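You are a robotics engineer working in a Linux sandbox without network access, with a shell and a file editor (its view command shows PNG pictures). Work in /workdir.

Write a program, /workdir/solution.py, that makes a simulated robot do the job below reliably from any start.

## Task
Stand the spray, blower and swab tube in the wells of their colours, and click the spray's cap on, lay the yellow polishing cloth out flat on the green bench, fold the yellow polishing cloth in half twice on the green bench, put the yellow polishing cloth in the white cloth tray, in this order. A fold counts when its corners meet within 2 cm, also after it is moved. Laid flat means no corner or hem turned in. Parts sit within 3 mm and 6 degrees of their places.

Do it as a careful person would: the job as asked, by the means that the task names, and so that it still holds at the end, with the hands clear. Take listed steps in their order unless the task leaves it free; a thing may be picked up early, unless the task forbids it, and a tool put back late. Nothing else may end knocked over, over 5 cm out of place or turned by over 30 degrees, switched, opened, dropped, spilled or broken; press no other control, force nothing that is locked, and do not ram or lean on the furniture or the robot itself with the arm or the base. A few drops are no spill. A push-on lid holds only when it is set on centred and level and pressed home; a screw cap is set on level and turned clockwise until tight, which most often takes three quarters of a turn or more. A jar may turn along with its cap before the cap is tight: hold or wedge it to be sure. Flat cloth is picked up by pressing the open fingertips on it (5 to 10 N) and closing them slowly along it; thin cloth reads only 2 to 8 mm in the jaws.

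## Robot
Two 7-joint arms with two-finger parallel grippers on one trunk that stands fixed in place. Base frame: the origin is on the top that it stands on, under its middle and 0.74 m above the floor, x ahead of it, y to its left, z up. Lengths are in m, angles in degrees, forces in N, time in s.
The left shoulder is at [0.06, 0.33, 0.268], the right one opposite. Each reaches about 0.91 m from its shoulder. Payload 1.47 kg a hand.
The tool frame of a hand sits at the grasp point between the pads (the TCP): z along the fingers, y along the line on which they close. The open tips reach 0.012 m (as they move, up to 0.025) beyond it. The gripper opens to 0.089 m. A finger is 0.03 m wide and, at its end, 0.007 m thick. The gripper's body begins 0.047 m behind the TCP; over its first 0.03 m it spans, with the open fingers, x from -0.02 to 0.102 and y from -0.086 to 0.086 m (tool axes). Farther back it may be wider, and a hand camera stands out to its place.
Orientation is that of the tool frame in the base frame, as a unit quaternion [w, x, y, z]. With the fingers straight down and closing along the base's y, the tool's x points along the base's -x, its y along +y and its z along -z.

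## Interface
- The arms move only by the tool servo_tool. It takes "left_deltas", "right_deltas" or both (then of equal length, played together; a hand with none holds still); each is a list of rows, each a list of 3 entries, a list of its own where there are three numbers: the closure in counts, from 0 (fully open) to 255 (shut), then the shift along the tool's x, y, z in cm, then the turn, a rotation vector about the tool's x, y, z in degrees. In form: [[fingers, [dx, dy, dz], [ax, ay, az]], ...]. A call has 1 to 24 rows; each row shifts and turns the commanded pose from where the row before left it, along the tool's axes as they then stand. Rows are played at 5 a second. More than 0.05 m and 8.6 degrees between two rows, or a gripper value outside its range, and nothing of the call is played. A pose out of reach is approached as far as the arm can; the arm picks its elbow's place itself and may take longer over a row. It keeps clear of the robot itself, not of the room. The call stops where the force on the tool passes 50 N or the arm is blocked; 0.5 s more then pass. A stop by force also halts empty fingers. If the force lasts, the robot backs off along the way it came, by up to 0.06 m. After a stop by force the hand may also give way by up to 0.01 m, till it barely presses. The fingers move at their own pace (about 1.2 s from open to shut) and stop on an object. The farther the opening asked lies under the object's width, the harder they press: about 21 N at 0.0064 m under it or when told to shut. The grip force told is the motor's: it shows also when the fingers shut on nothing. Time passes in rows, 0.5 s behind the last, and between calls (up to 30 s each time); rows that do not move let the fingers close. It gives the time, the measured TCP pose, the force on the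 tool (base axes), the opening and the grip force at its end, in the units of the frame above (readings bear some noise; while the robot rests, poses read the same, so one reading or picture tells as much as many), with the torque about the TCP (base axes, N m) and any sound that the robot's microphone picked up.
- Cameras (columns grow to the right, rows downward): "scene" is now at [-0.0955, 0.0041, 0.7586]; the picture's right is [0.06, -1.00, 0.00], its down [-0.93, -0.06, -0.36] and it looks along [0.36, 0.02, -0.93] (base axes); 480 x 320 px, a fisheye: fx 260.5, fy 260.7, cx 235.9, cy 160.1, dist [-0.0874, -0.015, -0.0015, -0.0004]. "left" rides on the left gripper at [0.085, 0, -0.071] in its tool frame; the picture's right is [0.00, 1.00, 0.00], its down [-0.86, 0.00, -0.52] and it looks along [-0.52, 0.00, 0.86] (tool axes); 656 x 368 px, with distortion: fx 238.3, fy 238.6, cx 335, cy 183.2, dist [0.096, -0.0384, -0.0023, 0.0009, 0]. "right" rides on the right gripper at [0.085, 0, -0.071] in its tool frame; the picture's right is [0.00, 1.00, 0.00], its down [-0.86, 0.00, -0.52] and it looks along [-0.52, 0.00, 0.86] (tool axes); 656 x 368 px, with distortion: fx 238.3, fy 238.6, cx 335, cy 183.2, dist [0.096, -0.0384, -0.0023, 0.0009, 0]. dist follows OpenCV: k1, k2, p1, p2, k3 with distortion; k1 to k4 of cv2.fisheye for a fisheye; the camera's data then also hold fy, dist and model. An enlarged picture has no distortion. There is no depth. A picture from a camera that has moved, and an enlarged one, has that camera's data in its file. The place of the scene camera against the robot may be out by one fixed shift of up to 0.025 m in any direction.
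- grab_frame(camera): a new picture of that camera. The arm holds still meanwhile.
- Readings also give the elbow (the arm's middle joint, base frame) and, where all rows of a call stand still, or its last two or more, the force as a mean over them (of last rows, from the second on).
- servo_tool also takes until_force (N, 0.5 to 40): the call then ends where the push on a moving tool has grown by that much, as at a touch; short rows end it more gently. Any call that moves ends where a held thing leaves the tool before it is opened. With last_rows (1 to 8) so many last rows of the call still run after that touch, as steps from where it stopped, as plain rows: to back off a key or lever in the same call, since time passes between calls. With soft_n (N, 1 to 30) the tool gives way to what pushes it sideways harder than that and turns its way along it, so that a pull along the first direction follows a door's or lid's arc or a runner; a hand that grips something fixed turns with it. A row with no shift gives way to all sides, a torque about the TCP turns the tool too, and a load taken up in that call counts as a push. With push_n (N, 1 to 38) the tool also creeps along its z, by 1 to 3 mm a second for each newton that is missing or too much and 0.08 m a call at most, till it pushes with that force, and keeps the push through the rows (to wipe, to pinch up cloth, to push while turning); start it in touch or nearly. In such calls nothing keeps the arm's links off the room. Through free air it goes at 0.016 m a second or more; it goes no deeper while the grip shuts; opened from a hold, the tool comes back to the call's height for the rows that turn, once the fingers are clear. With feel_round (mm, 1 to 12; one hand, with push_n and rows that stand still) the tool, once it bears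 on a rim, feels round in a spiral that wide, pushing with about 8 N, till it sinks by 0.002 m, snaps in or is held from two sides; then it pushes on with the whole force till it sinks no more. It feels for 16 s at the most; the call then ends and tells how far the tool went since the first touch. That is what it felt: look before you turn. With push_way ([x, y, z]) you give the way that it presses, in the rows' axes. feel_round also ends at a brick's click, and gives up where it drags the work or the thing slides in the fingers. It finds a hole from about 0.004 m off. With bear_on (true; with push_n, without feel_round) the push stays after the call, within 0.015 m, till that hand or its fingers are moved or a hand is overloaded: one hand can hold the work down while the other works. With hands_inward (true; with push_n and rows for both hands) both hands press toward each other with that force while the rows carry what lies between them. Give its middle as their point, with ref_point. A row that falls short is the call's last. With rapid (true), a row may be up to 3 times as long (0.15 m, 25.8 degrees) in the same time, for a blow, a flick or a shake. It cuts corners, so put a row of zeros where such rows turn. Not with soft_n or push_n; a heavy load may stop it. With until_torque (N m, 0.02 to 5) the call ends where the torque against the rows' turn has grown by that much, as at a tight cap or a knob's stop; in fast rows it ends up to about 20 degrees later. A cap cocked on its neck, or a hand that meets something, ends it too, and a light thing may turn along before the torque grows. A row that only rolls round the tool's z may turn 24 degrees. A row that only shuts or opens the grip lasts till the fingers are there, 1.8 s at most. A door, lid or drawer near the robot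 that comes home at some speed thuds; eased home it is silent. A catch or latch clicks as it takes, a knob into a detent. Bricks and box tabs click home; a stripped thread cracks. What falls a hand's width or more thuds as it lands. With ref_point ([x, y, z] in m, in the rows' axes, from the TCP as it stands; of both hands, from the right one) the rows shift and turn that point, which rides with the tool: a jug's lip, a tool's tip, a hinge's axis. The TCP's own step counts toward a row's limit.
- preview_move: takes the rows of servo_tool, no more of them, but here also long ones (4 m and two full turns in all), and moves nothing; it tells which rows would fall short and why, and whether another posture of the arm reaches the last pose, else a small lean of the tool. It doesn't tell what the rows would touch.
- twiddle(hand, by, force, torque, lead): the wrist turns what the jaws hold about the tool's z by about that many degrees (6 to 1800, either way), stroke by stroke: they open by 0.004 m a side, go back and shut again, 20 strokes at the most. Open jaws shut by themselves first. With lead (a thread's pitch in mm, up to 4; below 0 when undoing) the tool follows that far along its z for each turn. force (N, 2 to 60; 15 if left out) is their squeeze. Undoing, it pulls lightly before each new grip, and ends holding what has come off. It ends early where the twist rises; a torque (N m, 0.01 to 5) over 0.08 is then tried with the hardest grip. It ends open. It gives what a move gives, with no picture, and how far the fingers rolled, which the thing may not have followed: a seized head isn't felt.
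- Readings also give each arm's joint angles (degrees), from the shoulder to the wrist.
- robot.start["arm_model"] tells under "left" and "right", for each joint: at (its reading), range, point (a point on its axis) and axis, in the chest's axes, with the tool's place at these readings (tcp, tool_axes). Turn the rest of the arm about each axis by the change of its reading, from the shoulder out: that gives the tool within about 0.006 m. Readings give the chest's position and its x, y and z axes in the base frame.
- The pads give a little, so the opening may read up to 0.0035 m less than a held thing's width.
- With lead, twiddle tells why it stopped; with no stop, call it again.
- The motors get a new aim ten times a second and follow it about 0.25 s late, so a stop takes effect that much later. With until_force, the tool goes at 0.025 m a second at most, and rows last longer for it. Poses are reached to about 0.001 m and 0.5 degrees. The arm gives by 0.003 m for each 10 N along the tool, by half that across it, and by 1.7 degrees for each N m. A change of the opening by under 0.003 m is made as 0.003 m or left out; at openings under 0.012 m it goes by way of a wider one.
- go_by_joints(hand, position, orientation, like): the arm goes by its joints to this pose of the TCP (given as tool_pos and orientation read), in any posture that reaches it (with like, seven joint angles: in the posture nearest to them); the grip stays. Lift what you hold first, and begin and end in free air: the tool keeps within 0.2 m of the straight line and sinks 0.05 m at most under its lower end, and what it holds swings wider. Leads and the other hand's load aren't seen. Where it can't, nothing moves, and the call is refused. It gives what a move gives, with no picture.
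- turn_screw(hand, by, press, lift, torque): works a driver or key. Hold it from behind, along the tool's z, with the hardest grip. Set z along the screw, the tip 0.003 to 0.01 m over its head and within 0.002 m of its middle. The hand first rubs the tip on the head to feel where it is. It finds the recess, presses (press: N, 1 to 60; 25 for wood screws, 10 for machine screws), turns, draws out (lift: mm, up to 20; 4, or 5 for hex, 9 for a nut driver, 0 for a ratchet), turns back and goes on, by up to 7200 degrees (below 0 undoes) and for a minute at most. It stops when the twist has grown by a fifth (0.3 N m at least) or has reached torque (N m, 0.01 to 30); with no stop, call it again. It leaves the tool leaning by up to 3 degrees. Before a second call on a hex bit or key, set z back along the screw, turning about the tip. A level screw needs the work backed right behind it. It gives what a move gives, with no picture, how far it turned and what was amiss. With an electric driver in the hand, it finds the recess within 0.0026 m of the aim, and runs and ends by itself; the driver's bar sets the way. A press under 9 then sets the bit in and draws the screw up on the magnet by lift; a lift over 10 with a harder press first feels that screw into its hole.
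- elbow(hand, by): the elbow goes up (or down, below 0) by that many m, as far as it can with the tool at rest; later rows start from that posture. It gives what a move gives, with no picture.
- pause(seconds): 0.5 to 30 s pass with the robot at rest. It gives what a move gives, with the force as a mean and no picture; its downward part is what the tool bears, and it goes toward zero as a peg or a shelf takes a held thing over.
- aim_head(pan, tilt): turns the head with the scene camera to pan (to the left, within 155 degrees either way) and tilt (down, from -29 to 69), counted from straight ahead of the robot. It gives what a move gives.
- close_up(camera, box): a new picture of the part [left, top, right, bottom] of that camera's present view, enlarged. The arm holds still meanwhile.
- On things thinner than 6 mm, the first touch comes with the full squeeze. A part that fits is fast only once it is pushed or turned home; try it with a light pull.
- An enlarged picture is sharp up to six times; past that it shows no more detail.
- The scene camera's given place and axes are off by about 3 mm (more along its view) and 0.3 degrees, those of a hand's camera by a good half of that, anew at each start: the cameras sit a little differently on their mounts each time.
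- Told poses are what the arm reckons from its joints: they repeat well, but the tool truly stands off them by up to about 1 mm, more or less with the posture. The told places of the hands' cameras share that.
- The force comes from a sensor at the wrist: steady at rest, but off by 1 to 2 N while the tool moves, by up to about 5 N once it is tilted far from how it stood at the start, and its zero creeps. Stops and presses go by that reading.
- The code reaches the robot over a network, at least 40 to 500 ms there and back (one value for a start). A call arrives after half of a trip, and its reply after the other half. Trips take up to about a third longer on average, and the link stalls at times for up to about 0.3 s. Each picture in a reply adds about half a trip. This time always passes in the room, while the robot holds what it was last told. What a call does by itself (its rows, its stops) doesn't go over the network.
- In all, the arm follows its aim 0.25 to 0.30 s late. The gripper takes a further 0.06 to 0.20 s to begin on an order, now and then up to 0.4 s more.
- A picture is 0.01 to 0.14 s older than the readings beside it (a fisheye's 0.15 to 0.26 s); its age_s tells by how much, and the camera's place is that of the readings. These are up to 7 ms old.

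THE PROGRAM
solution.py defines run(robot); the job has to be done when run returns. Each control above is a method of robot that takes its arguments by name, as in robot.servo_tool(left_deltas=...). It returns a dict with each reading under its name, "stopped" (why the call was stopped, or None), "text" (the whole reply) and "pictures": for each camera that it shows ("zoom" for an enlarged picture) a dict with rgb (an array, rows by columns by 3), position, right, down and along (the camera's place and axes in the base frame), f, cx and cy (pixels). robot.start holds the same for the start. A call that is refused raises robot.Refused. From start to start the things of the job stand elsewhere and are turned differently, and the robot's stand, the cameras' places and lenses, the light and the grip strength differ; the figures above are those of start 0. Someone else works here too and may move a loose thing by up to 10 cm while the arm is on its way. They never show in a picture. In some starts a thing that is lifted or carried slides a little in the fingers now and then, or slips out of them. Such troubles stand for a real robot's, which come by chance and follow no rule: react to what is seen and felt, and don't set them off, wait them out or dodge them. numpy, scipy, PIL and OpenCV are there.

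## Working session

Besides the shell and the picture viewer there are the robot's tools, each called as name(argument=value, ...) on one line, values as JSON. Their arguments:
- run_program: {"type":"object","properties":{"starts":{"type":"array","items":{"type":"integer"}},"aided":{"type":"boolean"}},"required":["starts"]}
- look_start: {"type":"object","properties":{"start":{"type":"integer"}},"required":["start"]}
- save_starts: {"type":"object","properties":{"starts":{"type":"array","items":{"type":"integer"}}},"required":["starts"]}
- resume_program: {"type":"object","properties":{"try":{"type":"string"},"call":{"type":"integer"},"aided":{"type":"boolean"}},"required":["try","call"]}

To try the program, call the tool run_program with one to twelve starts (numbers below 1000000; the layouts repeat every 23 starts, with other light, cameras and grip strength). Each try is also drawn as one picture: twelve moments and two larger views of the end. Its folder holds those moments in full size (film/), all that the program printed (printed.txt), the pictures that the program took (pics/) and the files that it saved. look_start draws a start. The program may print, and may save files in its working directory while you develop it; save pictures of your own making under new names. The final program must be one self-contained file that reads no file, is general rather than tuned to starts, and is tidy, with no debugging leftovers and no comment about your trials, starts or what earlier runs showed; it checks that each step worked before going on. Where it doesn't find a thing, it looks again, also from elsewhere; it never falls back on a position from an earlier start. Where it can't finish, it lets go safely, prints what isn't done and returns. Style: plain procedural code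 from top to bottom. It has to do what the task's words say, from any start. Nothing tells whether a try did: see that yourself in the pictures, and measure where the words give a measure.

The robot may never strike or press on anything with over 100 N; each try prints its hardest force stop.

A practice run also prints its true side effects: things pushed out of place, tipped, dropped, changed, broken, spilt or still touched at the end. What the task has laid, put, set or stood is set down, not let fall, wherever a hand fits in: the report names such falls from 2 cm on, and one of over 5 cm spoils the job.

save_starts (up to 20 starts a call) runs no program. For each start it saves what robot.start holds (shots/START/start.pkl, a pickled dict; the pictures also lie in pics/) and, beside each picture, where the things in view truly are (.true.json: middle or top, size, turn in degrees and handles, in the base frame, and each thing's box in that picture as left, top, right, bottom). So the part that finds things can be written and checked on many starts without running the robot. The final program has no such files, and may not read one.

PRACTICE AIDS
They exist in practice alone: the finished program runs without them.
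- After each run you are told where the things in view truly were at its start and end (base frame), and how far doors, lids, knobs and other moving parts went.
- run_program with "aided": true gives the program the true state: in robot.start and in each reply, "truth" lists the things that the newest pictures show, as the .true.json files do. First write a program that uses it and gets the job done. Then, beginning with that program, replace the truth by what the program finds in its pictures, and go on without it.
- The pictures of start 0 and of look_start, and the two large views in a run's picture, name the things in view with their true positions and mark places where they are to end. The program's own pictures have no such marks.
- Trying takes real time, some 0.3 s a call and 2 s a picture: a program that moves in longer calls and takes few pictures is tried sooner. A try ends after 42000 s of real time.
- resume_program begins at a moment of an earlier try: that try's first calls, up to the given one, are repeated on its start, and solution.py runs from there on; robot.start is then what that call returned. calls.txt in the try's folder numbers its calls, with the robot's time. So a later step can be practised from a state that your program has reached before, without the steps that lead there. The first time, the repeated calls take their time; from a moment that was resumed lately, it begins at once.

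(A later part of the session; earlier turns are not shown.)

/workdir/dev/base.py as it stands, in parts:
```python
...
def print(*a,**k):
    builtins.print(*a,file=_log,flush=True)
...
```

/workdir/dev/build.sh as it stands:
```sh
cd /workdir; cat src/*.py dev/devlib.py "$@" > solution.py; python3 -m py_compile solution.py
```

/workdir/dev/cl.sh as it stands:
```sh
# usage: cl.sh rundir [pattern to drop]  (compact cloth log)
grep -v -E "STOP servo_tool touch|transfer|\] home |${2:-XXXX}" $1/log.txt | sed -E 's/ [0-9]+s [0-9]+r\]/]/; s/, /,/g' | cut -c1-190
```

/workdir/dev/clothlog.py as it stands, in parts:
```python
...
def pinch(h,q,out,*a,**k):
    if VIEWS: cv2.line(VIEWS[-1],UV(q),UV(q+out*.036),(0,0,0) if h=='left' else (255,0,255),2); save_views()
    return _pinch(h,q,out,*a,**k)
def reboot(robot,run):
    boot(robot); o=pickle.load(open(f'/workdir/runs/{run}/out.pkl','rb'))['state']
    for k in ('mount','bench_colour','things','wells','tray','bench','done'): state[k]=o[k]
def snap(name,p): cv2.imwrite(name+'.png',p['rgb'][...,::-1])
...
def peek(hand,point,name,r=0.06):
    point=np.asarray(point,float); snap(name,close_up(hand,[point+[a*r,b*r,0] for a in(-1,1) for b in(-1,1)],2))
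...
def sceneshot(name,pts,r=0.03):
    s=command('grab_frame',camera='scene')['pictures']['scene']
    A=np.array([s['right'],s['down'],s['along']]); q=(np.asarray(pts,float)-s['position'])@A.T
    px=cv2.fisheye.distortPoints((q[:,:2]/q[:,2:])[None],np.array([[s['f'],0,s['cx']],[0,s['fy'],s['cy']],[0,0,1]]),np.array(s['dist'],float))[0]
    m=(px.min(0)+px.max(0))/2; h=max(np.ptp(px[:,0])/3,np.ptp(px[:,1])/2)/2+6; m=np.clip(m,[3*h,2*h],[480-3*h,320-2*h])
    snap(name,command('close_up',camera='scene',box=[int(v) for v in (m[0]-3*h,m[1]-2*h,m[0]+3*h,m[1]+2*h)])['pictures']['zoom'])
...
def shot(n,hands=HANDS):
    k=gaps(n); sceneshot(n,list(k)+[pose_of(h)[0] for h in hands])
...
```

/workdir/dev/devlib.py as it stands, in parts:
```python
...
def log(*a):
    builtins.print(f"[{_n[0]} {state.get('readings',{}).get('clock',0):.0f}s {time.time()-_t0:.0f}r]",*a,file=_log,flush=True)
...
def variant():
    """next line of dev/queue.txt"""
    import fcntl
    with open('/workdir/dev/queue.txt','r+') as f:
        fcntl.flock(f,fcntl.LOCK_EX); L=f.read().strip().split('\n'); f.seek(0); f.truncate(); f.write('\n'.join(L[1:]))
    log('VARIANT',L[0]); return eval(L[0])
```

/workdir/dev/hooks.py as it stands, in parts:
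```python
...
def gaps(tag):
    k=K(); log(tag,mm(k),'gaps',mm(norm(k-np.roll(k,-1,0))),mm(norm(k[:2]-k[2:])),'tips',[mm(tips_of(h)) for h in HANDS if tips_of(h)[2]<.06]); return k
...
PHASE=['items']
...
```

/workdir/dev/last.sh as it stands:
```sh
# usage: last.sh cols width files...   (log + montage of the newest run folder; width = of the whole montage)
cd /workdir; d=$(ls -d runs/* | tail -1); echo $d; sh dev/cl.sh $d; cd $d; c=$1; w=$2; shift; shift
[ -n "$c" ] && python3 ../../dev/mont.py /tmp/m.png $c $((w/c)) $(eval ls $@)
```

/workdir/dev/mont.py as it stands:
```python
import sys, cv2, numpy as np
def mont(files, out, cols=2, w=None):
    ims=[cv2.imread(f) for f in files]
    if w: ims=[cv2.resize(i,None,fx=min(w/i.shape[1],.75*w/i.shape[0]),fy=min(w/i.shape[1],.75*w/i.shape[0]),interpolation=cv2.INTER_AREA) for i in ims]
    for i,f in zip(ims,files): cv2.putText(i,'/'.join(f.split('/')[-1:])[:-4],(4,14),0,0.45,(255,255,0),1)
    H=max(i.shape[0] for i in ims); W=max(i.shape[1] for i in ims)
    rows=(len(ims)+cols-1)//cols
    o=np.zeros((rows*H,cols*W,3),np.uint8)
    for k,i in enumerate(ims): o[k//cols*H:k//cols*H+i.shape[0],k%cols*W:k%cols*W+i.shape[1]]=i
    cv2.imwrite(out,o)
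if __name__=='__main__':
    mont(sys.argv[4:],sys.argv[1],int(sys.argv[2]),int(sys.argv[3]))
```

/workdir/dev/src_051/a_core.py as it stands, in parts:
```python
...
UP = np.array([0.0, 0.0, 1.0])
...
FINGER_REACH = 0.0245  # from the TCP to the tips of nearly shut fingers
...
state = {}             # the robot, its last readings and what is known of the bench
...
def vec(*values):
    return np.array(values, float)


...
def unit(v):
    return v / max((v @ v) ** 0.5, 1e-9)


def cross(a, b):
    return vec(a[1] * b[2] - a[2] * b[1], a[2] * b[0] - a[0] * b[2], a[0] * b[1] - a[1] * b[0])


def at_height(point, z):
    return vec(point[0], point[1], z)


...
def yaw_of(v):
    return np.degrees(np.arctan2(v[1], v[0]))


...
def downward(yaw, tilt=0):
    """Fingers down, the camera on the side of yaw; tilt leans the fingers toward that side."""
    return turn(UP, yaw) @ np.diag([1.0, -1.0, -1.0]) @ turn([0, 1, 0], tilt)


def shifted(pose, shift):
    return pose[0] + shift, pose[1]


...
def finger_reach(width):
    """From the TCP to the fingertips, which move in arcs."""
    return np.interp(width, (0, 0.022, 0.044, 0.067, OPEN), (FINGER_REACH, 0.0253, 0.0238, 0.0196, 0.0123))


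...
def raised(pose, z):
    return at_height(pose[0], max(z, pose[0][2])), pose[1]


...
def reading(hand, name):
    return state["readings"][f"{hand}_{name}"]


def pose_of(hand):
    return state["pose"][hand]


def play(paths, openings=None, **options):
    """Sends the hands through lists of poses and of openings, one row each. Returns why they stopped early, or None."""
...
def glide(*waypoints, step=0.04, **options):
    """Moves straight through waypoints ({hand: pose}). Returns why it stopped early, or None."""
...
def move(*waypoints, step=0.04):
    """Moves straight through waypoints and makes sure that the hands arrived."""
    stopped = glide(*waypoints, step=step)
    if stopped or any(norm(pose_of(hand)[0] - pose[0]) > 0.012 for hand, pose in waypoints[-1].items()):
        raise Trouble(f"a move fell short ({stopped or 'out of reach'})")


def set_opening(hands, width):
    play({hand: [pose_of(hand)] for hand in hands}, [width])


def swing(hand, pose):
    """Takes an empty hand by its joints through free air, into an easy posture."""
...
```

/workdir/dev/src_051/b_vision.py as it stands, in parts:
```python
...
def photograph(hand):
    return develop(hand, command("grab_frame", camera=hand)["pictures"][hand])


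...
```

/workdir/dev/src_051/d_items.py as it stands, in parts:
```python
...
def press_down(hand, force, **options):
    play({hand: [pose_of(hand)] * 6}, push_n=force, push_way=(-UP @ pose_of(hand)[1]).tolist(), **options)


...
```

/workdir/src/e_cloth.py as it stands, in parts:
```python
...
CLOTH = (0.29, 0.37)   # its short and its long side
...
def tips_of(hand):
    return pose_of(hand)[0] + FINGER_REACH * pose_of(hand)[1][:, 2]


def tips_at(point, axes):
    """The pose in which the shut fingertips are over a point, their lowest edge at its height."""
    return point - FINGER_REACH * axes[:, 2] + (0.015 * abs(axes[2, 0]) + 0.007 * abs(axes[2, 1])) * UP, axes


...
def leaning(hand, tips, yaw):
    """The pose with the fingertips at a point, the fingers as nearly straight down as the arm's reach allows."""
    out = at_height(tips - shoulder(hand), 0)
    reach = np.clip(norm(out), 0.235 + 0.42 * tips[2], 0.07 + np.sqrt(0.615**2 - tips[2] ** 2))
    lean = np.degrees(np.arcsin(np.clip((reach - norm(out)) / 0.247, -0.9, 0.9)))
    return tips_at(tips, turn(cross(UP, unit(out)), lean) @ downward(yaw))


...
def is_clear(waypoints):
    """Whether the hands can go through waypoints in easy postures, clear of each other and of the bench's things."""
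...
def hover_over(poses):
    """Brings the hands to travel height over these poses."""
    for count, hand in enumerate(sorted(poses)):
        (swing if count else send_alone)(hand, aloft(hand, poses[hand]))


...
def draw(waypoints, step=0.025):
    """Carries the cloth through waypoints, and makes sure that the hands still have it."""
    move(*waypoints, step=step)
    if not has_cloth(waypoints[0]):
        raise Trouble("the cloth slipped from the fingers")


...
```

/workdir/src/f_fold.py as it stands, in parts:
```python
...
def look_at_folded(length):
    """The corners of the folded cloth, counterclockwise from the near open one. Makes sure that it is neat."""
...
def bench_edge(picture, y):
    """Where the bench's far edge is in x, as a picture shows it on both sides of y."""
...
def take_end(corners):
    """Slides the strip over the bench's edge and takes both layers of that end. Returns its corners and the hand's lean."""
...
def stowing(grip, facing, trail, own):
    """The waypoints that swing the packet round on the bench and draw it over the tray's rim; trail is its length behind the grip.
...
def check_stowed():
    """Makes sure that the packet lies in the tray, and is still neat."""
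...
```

```bash
cd /workdir; sh dev/last.sh 3 1500 's?.png'
```

```text
runs/057_start1
[0] VARIANT .04,.05,.004,1
[3] shape [182,152,199,145] 5 open 0.26 [[239,66],[421,54],[434,206],[235,211]]
[4] start [[238,70,2],[246,65,11],[245,64,5],[249,68,6]] gaps [13,6,6,12] [10,7] tips []
[13] down right z 0.0244 F [-2.1 -0.3 -7.5] T [ 0.007 -0.259  0.037] w 0.0509 tilt [ 0.31 -3.65]
[16] w0.0387 [[242,70,2],[250,65,12],[249,64,5],[253,68,6]] gaps [14,7,6,12] [10,7] tips [[388,395,51],[410,132,2]]
[16]  right z 0.0261 F [-0.4  2.  -7.3] T [-0.054 -0.077  0.006] w 0.0387 tilt [-0.03 -4.46]
[19] w0.0253 [[240,70,2],[248,65,11],[247,64,5],[250,68,6]] gaps [13,6,5,11] [10,6] tips [[388,395,51],[400,132,3]]
[19]  right z 0.0273 F [ 0.8  2.6 -6.6] T [ 0.013 -0.173 -0.009] w 0.0253 tilt [ 0.09 -6.88]
[22] w0.0035 [[242,68,2],[251,62,9],[246,63,3],[249,66,4]] gaps [13,8,4,8] [6,7] tips [[388,395,51],[385,132,3]]
[22]  right z 0.0273 F [ 0.5 -0.8 -7.3] T [ 0.113 -0.149  0.061] w 0.0035 tilt [ 0.13 -7.93]
[22] pinch right 0.0035
[23] pinched [[242,68,2],[251,62,9],[246,63,3],[249,66,4]] gaps [13,8,4,8] [6,7] tips [[388,395,51],[385,132,3]]
[25] swung [[249,94,5],[260,86,10],[248,93,3],[252,95,4]] gaps [14,16,5,3] [2,13] tips [[389,396,51],[407,114,8]]
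```

View /tmp/m.png

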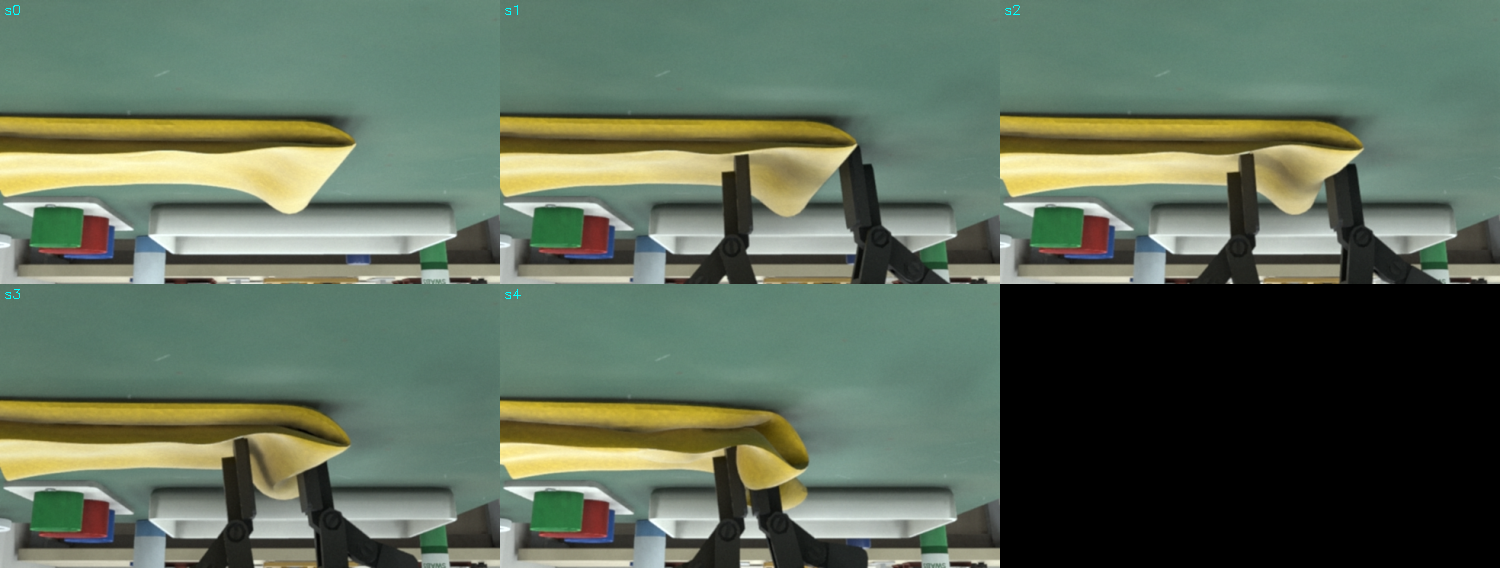

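```bash
cd /workdir; cat > dev/e31.py <<'EOF'
def run(robot):
    reboot(robot,'028_start1'); off,width,step,pats,inside,force=variant()
    try:
        corners=look_at_folded(CLOTH[1]/2); gaps('start')
        out = unit(corners[1] - corners[0] + corners[2] - corners[3]); across=cross(UP,out)
        mid=(corners[1] + corners[2]) / 2
        grip = mid - off * out
        waypoints = stowing(grip, yaw_of(out), ((grip - corners) @ out).max(), 90)
        p=(vec(grip[0],0.41,0.07),downward(90,-35)); swing('left',raised(p,.2)); move({'left':p})
        hover_over(waypoints[0])
        state['opening']['right']=0
        for a in pats:
            q=tips_at(mid-inside*out+a*across+.004*UP,downward(yaw_of(out)+90))
            move({'right':shifted(q,.035*UP)}); glide({'right':q},step=.01); press_down('right',force); glide({'right':shifted(q,.035*UP)},step=.02)
        peek('left',grip,'s0',.05); gaps('patted')
        pinch("right", grip, out, yaw_of(out) + 90, width, step); gaps('pinched'); peek('left',grip,'s1',.05)
        draw(waypoints[:4], step=0.02); gaps('swung')
        draw(waypoints[4:-3], step=0.02); gaps('over')
        draw(waypoints[-3:], step=0.02); gaps('in')
        set_opening(["right"], reading("right", "width") + 0.012)
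        glide({"right": shifted(pose_of("right"), 0.05 * UP)}, step=0.012); gaps('END')
        PHASE[0]='stow'; check_stowed()
    except Trouble as t: log('TROUBLE',t); print(t)
    peek('right',vec(*state['tray'][:2],0),'s2',.11)
EOF
printf '.04,.05,.004,(),0,0\n.036,.048,.003,(.04,-.04,0),.01,12\n' > dev/queue.txt
sh dev/build.sh dev/clothlog.py dev/hooks.py dev/e31.py
```

```text
(no output)
```

resume_program(try="056_start1", call=140, aided=true)

```text
start 1: the program ran to its end; ended at 313 s after 30 calls; force stops 0; side effects: none; picture: runs/058_start1/film.png
truly, at the start (base frame, m): cleaner spray middle [0.275, -0.362, 0.055], turned 29.0 degrees; dust blower middle [0.118, -0.224, 0.063], turned -90.0 degrees; swab tube middle [0.587, -0.326, 0.045], turned -157.0 degrees; spray cap middle [0.51, -0.358, 0.015], turned -42.0 degrees; yellow polishing cloth middle [0.262, 0.199, 0.02], its own corners [[0.325, 0.157, 0.001], [0.372, 0.218, 0.014], [0.195, 0.275, 0.001], [0.24, 0.071, 0.003]], 23% lying open; green bench top [0.21, 0.05, 0.0], turned 90.0 degrees; white cloth tray top [0.43, -0.17, 0.004], turned 90.0 degrees; white cloth tray middle [0.43, -0.17, 0.013], turned 90.0 degrees
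truly, at the end (base frame, m): cleaner spray middle [0.275, -0.362, 0.055], turned 29.0 degrees; dust blower middle [0.118, -0.224, 0.063], turned -90.0 degrees; swab tube middle [0.587, -0.326, 0.045], turned -157.0 degrees; spray cap middle [0.51, -0.358, 0.015], turned -42.0 degrees; yellow polishing cloth middle [0.425, -0.184, 0.01], its own corners [[0.352, -0.104, 0.012], [0.349, -0.117, 0.011], [0.352, -0.086, 0.008], [0.355, -0.089, 0.01]], 26% lying open; green bench top [0.21, 0.05, 0.0], turned 90.0 degrees; white cloth tray top [0.43, -0.17, 0.004], turned 90.0 degrees; white cloth tray middle [0.43, -0.17, 0.013], turned 90.0 degrees; red test lead middle [0.258, 0.66, 0.003]; red plug middle [0.131, 0.634, 0.006], turned 90.0 degrees; red plug middle [0.131, 0.686, 0.006], turned 90.0 degrees; yellow test lead middle [0.258, 0.776, 0.003]; yellow plug middle [0.134, 0.75, 0.006], turned 90.0 degrees
the cloth does not lie in the tray
```

resume_program(try="056_start1", call=140, aided=true)

```text
start 1: the program ran to its end; ended at 333 s after 42 calls; force stops 0; side effects: none; picture: runs/059_start1/film.png
truly, at the start (base frame, m): cleaner spray middle [0.275, -0.362, 0.055], turned 29.0 degrees; dust blower middle [0.118, -0.224, 0.063], turned -90.0 degrees; swab tube middle [0.587, -0.326, 0.045], turned -157.0 degrees; spray cap middle [0.51, -0.358, 0.015], turned -42.0 degrees; yellow polishing cloth middle [0.262, 0.199, 0.02], its own corners [[0.325, 0.157, 0.001], [0.372, 0.218, 0.014], [0.195, 0.275, 0.001], [0.24, 0.071, 0.003]], 23% lying open; green bench top [0.21, 0.05, 0.0], turned 90.0 degrees; white cloth tray top [0.43, -0.17, 0.004], turned 90.0 degrees; white cloth tray middle [0.43, -0.17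, 0.013], turned 90.0 degrees
truly, at the end (base frame, m): cleaner spray middle [0.275, -0.362, 0.055], turned 29.0 degrees; dust blower middle [0.118, -0.224, 0.063], turned -90.0 degrees; swab tube middle [0.587, -0.326, 0.045], turned -157.0 degrees; spray cap middle [0.51, -0.358, 0.015], turned -42.0 degrees; yellow polishing cloth middle [0.427, -0.189, 0.012], its own corners [[0.354, -0.106, 0.01], [0.35, -0.121, 0.014], [0.354, -0.096, 0.008], [0.355, -0.105, 0.009]], 24% lying open; green bench top [0.21, 0.05, 0.0], turned 90.0 degrees; white cloth tray top [0.43, -0.17, 0.004], turned 90.0 degrees; white cloth tray middle [0.43, -0.17, 0.013], turned 90.0 degrees; red test lead middle [0.258, 0.66, 0.003]; red plug middle [0.131, 0.634, 0.006], turned 90.0 degrees; red plug middle [0.131, 0.686, 0.006], turned 90.0 degrees; yellow test lead middle [0.258, 0.776, 0.003]; yellow plug middle [0.134, 0.75, 0.006], turned 90.0 degrees
the cloth does not lie in the tray
```

```bash
cd /workdir; for r in 058 059; do sh dev/cl.sh runs/${r}_start1; done; python3 dev/mont.py /tmp/m.png 3 480 runs/058_start1/s?.png runs/059_start1/s?.png
```

```text
[0] VARIANT .04,.05,.004,(),0,0
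[3] shape [183,152,198,145] 6 open 0.26 [[238,67],[420,54],[434,206],[236,212]]
[4] start [[238,70,2],[246,65,11],[245,64,5],[249,68,6]] gaps [13,6,6,12] [10,7] tips []
[9] patted [[238,70,2],[246,65,11],[245,64,5],[249,68,6]] gaps [13,6,6,12] [10,7] tips [[387,395,50]]
[14] pinch right 0.0125
[15] pinched [[238,59,2],[248,55,11],[245,54,4],[248,58,5]] gaps [14,8,5,10] [9,7] tips [[387,395,50],[388,133,3]]
[18] swung [[235,119,3],[250,112,11],[233,105,7],[238,108,8]] gaps [18,19,6,12] [15,13] tips [[387,395,50],[404,115,8]]
[20] over [[352,-44,22],[349,-56,39],[350,-32,5],[354,-34,10]] gaps [21,42,7,16] [21,37] tips [[387,395,50],[430,-172,40]]
[22] in [[353,-104,12],[349,-117,11],[352,-86,8],[355,-89,11]] gaps [14,31,5,15] [18,29] tips [[387,395,50],[432,-239,15]]
[25] END [[352,-104,12],[349,-117,11],[352,-86,8],[355,-89,10]] gaps [13,31,5,15] [18,29] tips [[387,395,50]]
[29] TROUBLE the cloth does not lie in the tray
[0] VARIANT .036,.048,.003,(.04,-.04,0),.01,12
[3] shape [183,152,198,145] 6 open 0.26 [[238,67],[420,54],[434,206],[236,212]]
[4] start [[238,70,2],[246,65,11],[245,64,5],[249,68,6]] gaps [13,6,6,12] [10,7] tips []
[21] patted [[241,70,1],[251,64,11],[249,63,6],[252,67,6]] gaps [15,5,5,12] [12,6] tips [[392,396,49],[416,128,32]]
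[26] pinch right 0.0051
[27] pinched [[243,70,1],[253,64,10],[251,63,5],[253,67,6]] gaps [15,5,5,12] [11,5] tips [[392,397,49],[393,132,3]]
[30] swung [[248,119,1],[256,109,10],[253,109,4],[257,111,5]] gaps [16,7,5,13] [12,5] tips [[392,397,49],[409,115,7]]
[32] over [[351,-41,12],[348,-45,27],[350,-34,4],[353,-41,10]] gaps [16,26,10,3] [11,18] tips [[392,397,49],[429,-171,43]]
[34] in [[354,-106,9],[350,-117,14],[354,-96,6],[355,-105,8]] gaps [13,23,9,2] [10,14] tips [[392,397,49],[431,-241,15]]
[37] END [[354,-107,9],[350,-121,13],[354,-96,7],[355,-105,8]] gaps [15,26,9,2] [11,17] tips [[392,397,49]]
[41] TROUBLE the cloth does not lie in the tray
```

View /tmp/m.png

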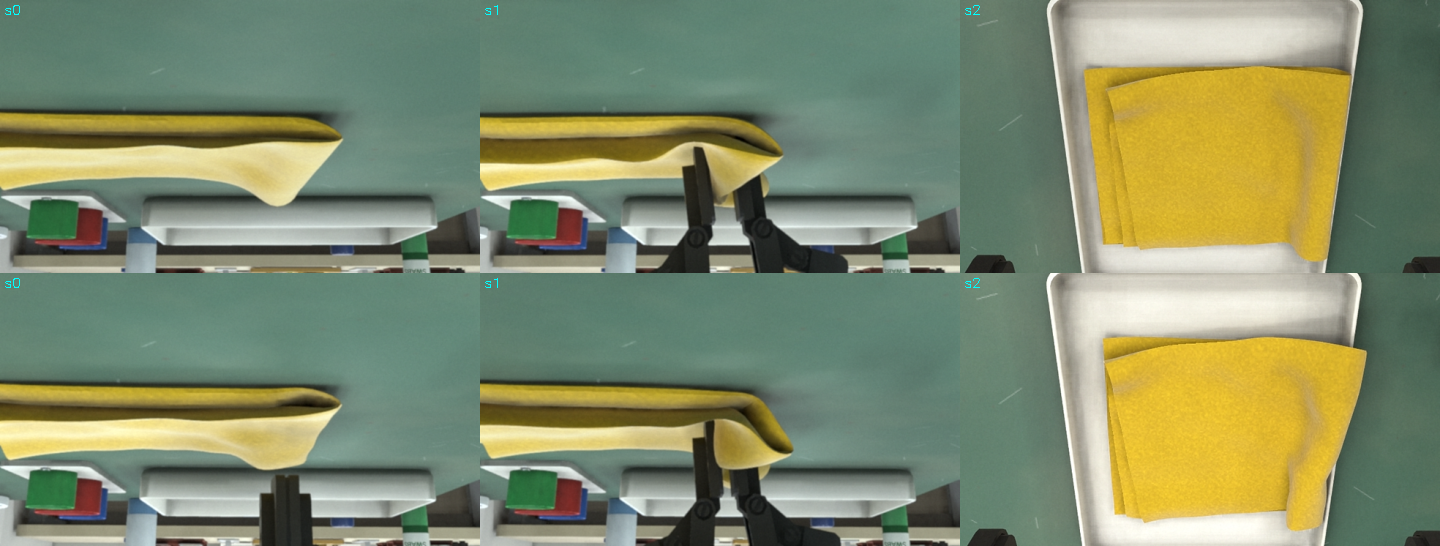

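```bash
cd /workdir
cat > dev/e32.py <<'EOF'
def run(robot):
    reboot(robot,'028_start1'); inside,width,force,aside,own=variant()
    try:
        corners=look_at_folded(CLOTH[1]/2); gaps('start')
        out = unit(corners[1] - corners[0] + corners[2] - corners[3]); across=cross(UP,out)
        mid=(corners[1] + corners[2]) / 2
        grip = mid - inside * out + aside*across
        waypoints = stowing(grip, yaw_of(out), ((grip - corners) @ out).max(), own)
        log('clear',is_clear(waypoints))
        hover_over(waypoints[0]); h='right'
        R=downward(yaw_of(out)+own)
        def pose(w,z): return at_height(grip,z)+finger_reach(w)*UP,R
        state['opening'][h]=width; move({h:pose(width,.045)},step=.03); set_opening([h],width)
        glide({h: pose(width, 0.012)}, {h: pose(width, 0.005)}, step=0.007)
        play({h: [pose_of(h)] * 4}, push_n=force, bear_on=True); gaps('pressed')
        z,ws=pose_of(h)[0][2]-pose(width,0)[0][2],np.r_[np.linspace(width,.012,9),[0]*4]
        play({h:[pose(w,z) for w in ws]},ws,push_n=force); log('w',reading(h,'width')); gaps('pinched'); sceneshot('s0',corners)
        draw(waypoints[:4], step=0.02); gaps('swung')
        draw(waypoints[4:-3], step=0.02); gaps('over'); sceneshot('s1',[vec(.35,0,0),vec(.5,-.2,0)])
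        draw(waypoints[-3:], step=0.02); gaps('in')
        p=pose_of(h); glide({h:shifted(p,(.009-tips_of(h)[2])*UP)}); p=pose_of(h)
        ws=np.r_[[0]*3,np.linspace(.012,width+.003,9),[width+.003]*2]
        play({h:[shifted(p,(finger_reach(w)-FINGER_REACH)*UP) for w in ws]},ws,push_n=5)
        glide({"right": shifted(pose_of("right"), 0.05 * UP)}, step=0.012); gaps('END')
        PHASE[0]='stow'; check_stowed()
    except Trouble as t: log('TROUBLE',t); print(t)
    peek('right',vec(*state['tray'][:2],0),'s2',.11)
EOF
printf '.014,.04,7,0,0\n' > dev/queue.txt
sh dev/build.sh dev/clothlog.py dev/hooks.py dev/e32.py
```

```text
(no output)
```

resume_program(try="056_start1", call=140, aided=true)

```text
start 1: the program ran to its end; ended at 318 s after 32 calls; force stops 0; side effects: none; picture: runs/060_start1/film.png
truly, at the start (base frame, m): cleaner spray middle [0.275, -0.362, 0.055], turned 29.0 degrees; dust blower middle [0.118, -0.224, 0.063], turned -90.0 degrees; swab tube middle [0.587, -0.326, 0.045], turned -157.0 degrees; spray cap middle [0.51, -0.358, 0.015], turned -42.0 degrees; yellow polishing cloth middle [0.262, 0.199, 0.02], its own corners [[0.325, 0.157, 0.001], [0.372, 0.218, 0.014], [0.195, 0.275, 0.001], [0.24, 0.071, 0.003]], 23% lying open; green bench top [0.21, 0.05, 0.0], turned 90.0 degrees; white cloth tray top [0.43, -0.17, 0.004], turned 90.0 degrees; white cloth tray middle [0.43, -0.17, 0.013], turned 90.0 degrees
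truly, at the end (base frame, m): cleaner spray middle [0.275, -0.362, 0.055], turned 29.0 degrees; dust blower middle [0.118, -0.224, 0.063], turned -90.0 degrees; swab tube middle [0.587, -0.326, 0.045], turned -157.0 degrees; spray cap middle [0.51, -0.358, 0.015], turned -42.0 degrees; yellow polishing cloth middle [0.424, -0.167, 0.01], its own corners [[0.355, -0.074, 0.025], [0.349, -0.106, 0.01], [0.348, -0.079, 0.008], [0.352, -0.08, 0.01]], 25% lying open; green bench top [0.21, 0.05, 0.0], turned 90.0 degrees; white cloth tray top [0.43, -0.17, 0.004], turned 90.0 degrees; white cloth tray middle [0.43, -0.17, 0.013], turned 90.0 degrees; red test lead middle [0.258, 0.66, 0.003]; red plug middle [0.131, 0.634, 0.006], turned 90.0 degrees; red plug middle [0.131, 0.686, 0.006], turned 90.0 degrees; yellow test lead middle [0.258, 0.776, 0.003]; yellow plug middle [0.134, 0.75, 0.006], turned 90.0 degrees; yellow plug middle [0.134, 0.802, 0.006], turned 90.0 degrees
```

```bash
cd /workdir; sh dev/last.sh 3 1440 's?.png'
```

```text
runs/060_start1
[0] VARIANT .014,.04,7,0,0
[3] shape [183,152,198,145] 6 open 0.26 [[238,67],[420,54],[434,206],[236,212]]
[4] start [[238,70,2],[246,65,11],[245,64,5],[249,68,6]] gaps [13,6,6,12] [10,7] tips []
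[4] clear True
[11] pressed [[238,70,2],[247,65,10],[245,64,4],[249,68,5]] gaps [13,6,6,12] [9,6] tips [[414,132,4]]
[12] w 0.008
[13] pinched [[241,67,2],[257,61,9],[249,62,5],[252,66,6]] gaps [18,9,5,12] [10,8] tips [[414,133,5]]
[17] swung [[252,76,2],[278,63,8],[259,68,6],[262,71,6]] gaps [30,20,4,12] [11,18] tips [[433,111,7]]
[19] over [[337,-22,1],[335,-51,26],[333,-29,7],[337,-30,9]] gaps [38,29,5,11] [10,27] tips [[429,-171,42]]
[23] in [[355,-74,25],[350,-109,12],[348,-79,8],[352,-80,11]] gaps [38,30,5,16] [19,29] tips [[431,-243,12]]
[27] END [[355,-74,25],[349,-106,10],[348,-79,8],[352,-80,10]] gaps [36,27,5,16] [19,26] tips [[430,-242,54]]
[31] shape [190,137,184,145] 7 open 0.25 [[354,-71],[358,-261],[495,-259],[498,-75]]
```

View /tmp/m.png

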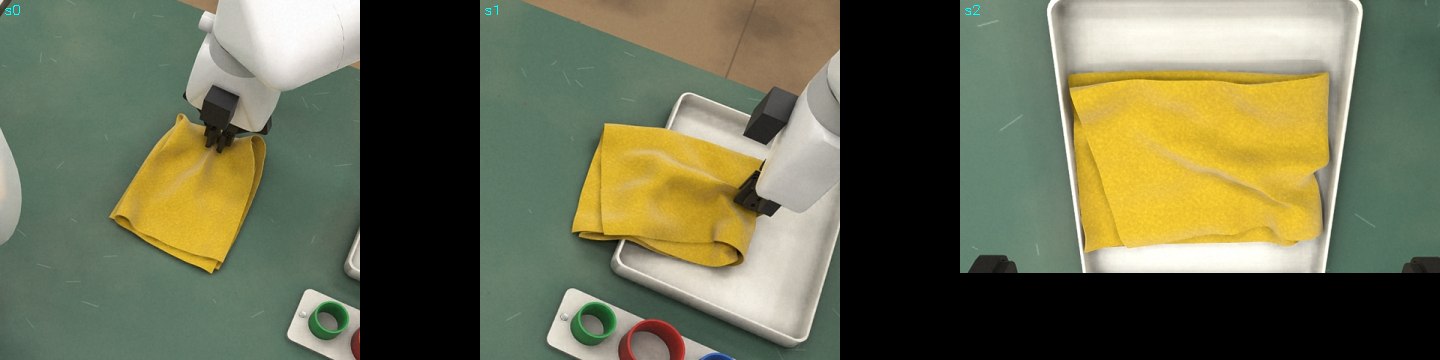

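```bash
cd /workdir
cat > dev/e33.py <<'EOF'
def run(robot):
    reboot(robot,'028_start1')
    try:
        c=look_at_folded(CLOTH[1]); edge=bench_edge(photograph('left'),c[1][1])
        corners, along, lean = take_end(c)
        start=tips_of('left'); in_jaws=(corners[1]-start)@along; hang=CLOTH[1]-in_jaws; y=start[1]; log('edge',edge,'in_jaws',in_jaws)
        def at(d,z): return {'left':leaning('left',vec(edge-d,y,z),-90)}
        draw([at(.01,.04),at(.06,.15),at(.15,.28),at(.15,hang+.03)]); shot('s0',['left'])
        draw([at(-.04,hang+.025),at(-.04,hang-.05)]); shot('s1',['left'])
        draw([at(.03,hang-.065),at(.15,.2),at(.21,.17)]); shot('s2',['left']); snap('s3',photograph('left'))
        draw([at(.24,.17)]); shot('s4',['left'])
    except Trouble as t: log('TROUBLE',t); print(t)
EOF
sh dev/build.sh dev/clothlog.py dev/hooks.py dev/e33.py
```

```text
(no output)
```

resume_program(try="052_start1", call=109, aided=true)

```text
start 1: the program ran to its end; ended at 270 s after 37 calls; force stops 0; side effects: polishing cloth is still touched; picture: runs/061_start1/film.png
truly, at the start (base frame, m): cleaner spray middle [0.275, -0.362, 0.055], turned 29.0 degrees; dust blower middle [0.118, -0.224, 0.063], turned -90.0 degrees; swab tube middle [0.587, -0.326, 0.045], turned -157.0 degrees; spray cap middle [0.51, -0.358, 0.015], turned -42.0 degrees; yellow polishing cloth middle [0.262, 0.199, 0.02], its own corners [[0.325, 0.157, 0.001], [0.372, 0.218, 0.014], [0.195, 0.275, 0.001], [0.24, 0.071, 0.003]], 23% lying open; green bench top [0.21, 0.05, 0.0], turned 90.0 degrees; white cloth tray top [0.43, -0.17, 0.004], turned 90.0 degrees; white cloth tray middle [0.43, -0.17, 0.013], turned 90.0 degrees
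truly, at the end (base frame, m): cleaner spray middle [0.275, -0.362, 0.055], turned 29.0 degrees; dust blower middle [0.118, -0.224, 0.063], turned -90.0 degrees; swab tube middle [0.587, -0.326, 0.045], turned -157.0 degrees; spray cap middle [0.51, -0.358, 0.015], turned -42.0 degrees; yellow polishing cloth middle [0.487, 0.117, 0.053], its own corners [[0.356, 0.055, 0.179], [0.36, 0.049, 0.174], [0.627, 0.047, -0.042], [0.619, 0.047, -0.041]], 36% lying open; green bench top [0.21, 0.05, 0.0], turned 90.0 degrees; white cloth tray top [0.43, -0.17, 0.004], turned 90.0 degrees; white cloth tray middle [0.43, -0.17, 0.013], turned 90.0 degrees
```

```bash
cd /workdir; sh dev/last.sh 3 1500 's?.png'
```

```text
runs/061_start1
[3] shape [144,371,146,382] 5 open 0.51 [[215,196],[223,52],[594,51],[597,197]]
[10] slid 33
[14] shape [373,146,381,143] 5 open 0.51 [[246,67],[619,48],[628,194],[248,210]]
[19] clamp 25 0.0029
[20] clamped [[615,53,19],[622,49,9],[246,66,7],[253,69,9]] gaps [13,376,8,362] [369,370] tips [[614,113,5]]
[20] edge 0.6100000000000001 in_jaws 0.00850461657531145
[22] s0 [[460,53,403],[470,49,400],[460,49,23],[446,53,30]] gaps [11,377,16,373] [380,371] tips []
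[26] s1 [[650,53,327],[658,49,324],[673,43,-52],[658,44,-47]] gaps [9,376,16,374] [380,371] tips []
[30] s2 [[385,56,179],[390,50,174],[618,51,-79],[609,51,-76]] gaps [9,341,9,339] [348,332] tips []
[35] s4 [[355,55,179],[360,49,174],[630,47,-41],[621,47,-41]] gaps [9,345,9,345] [352,338] tips []
```

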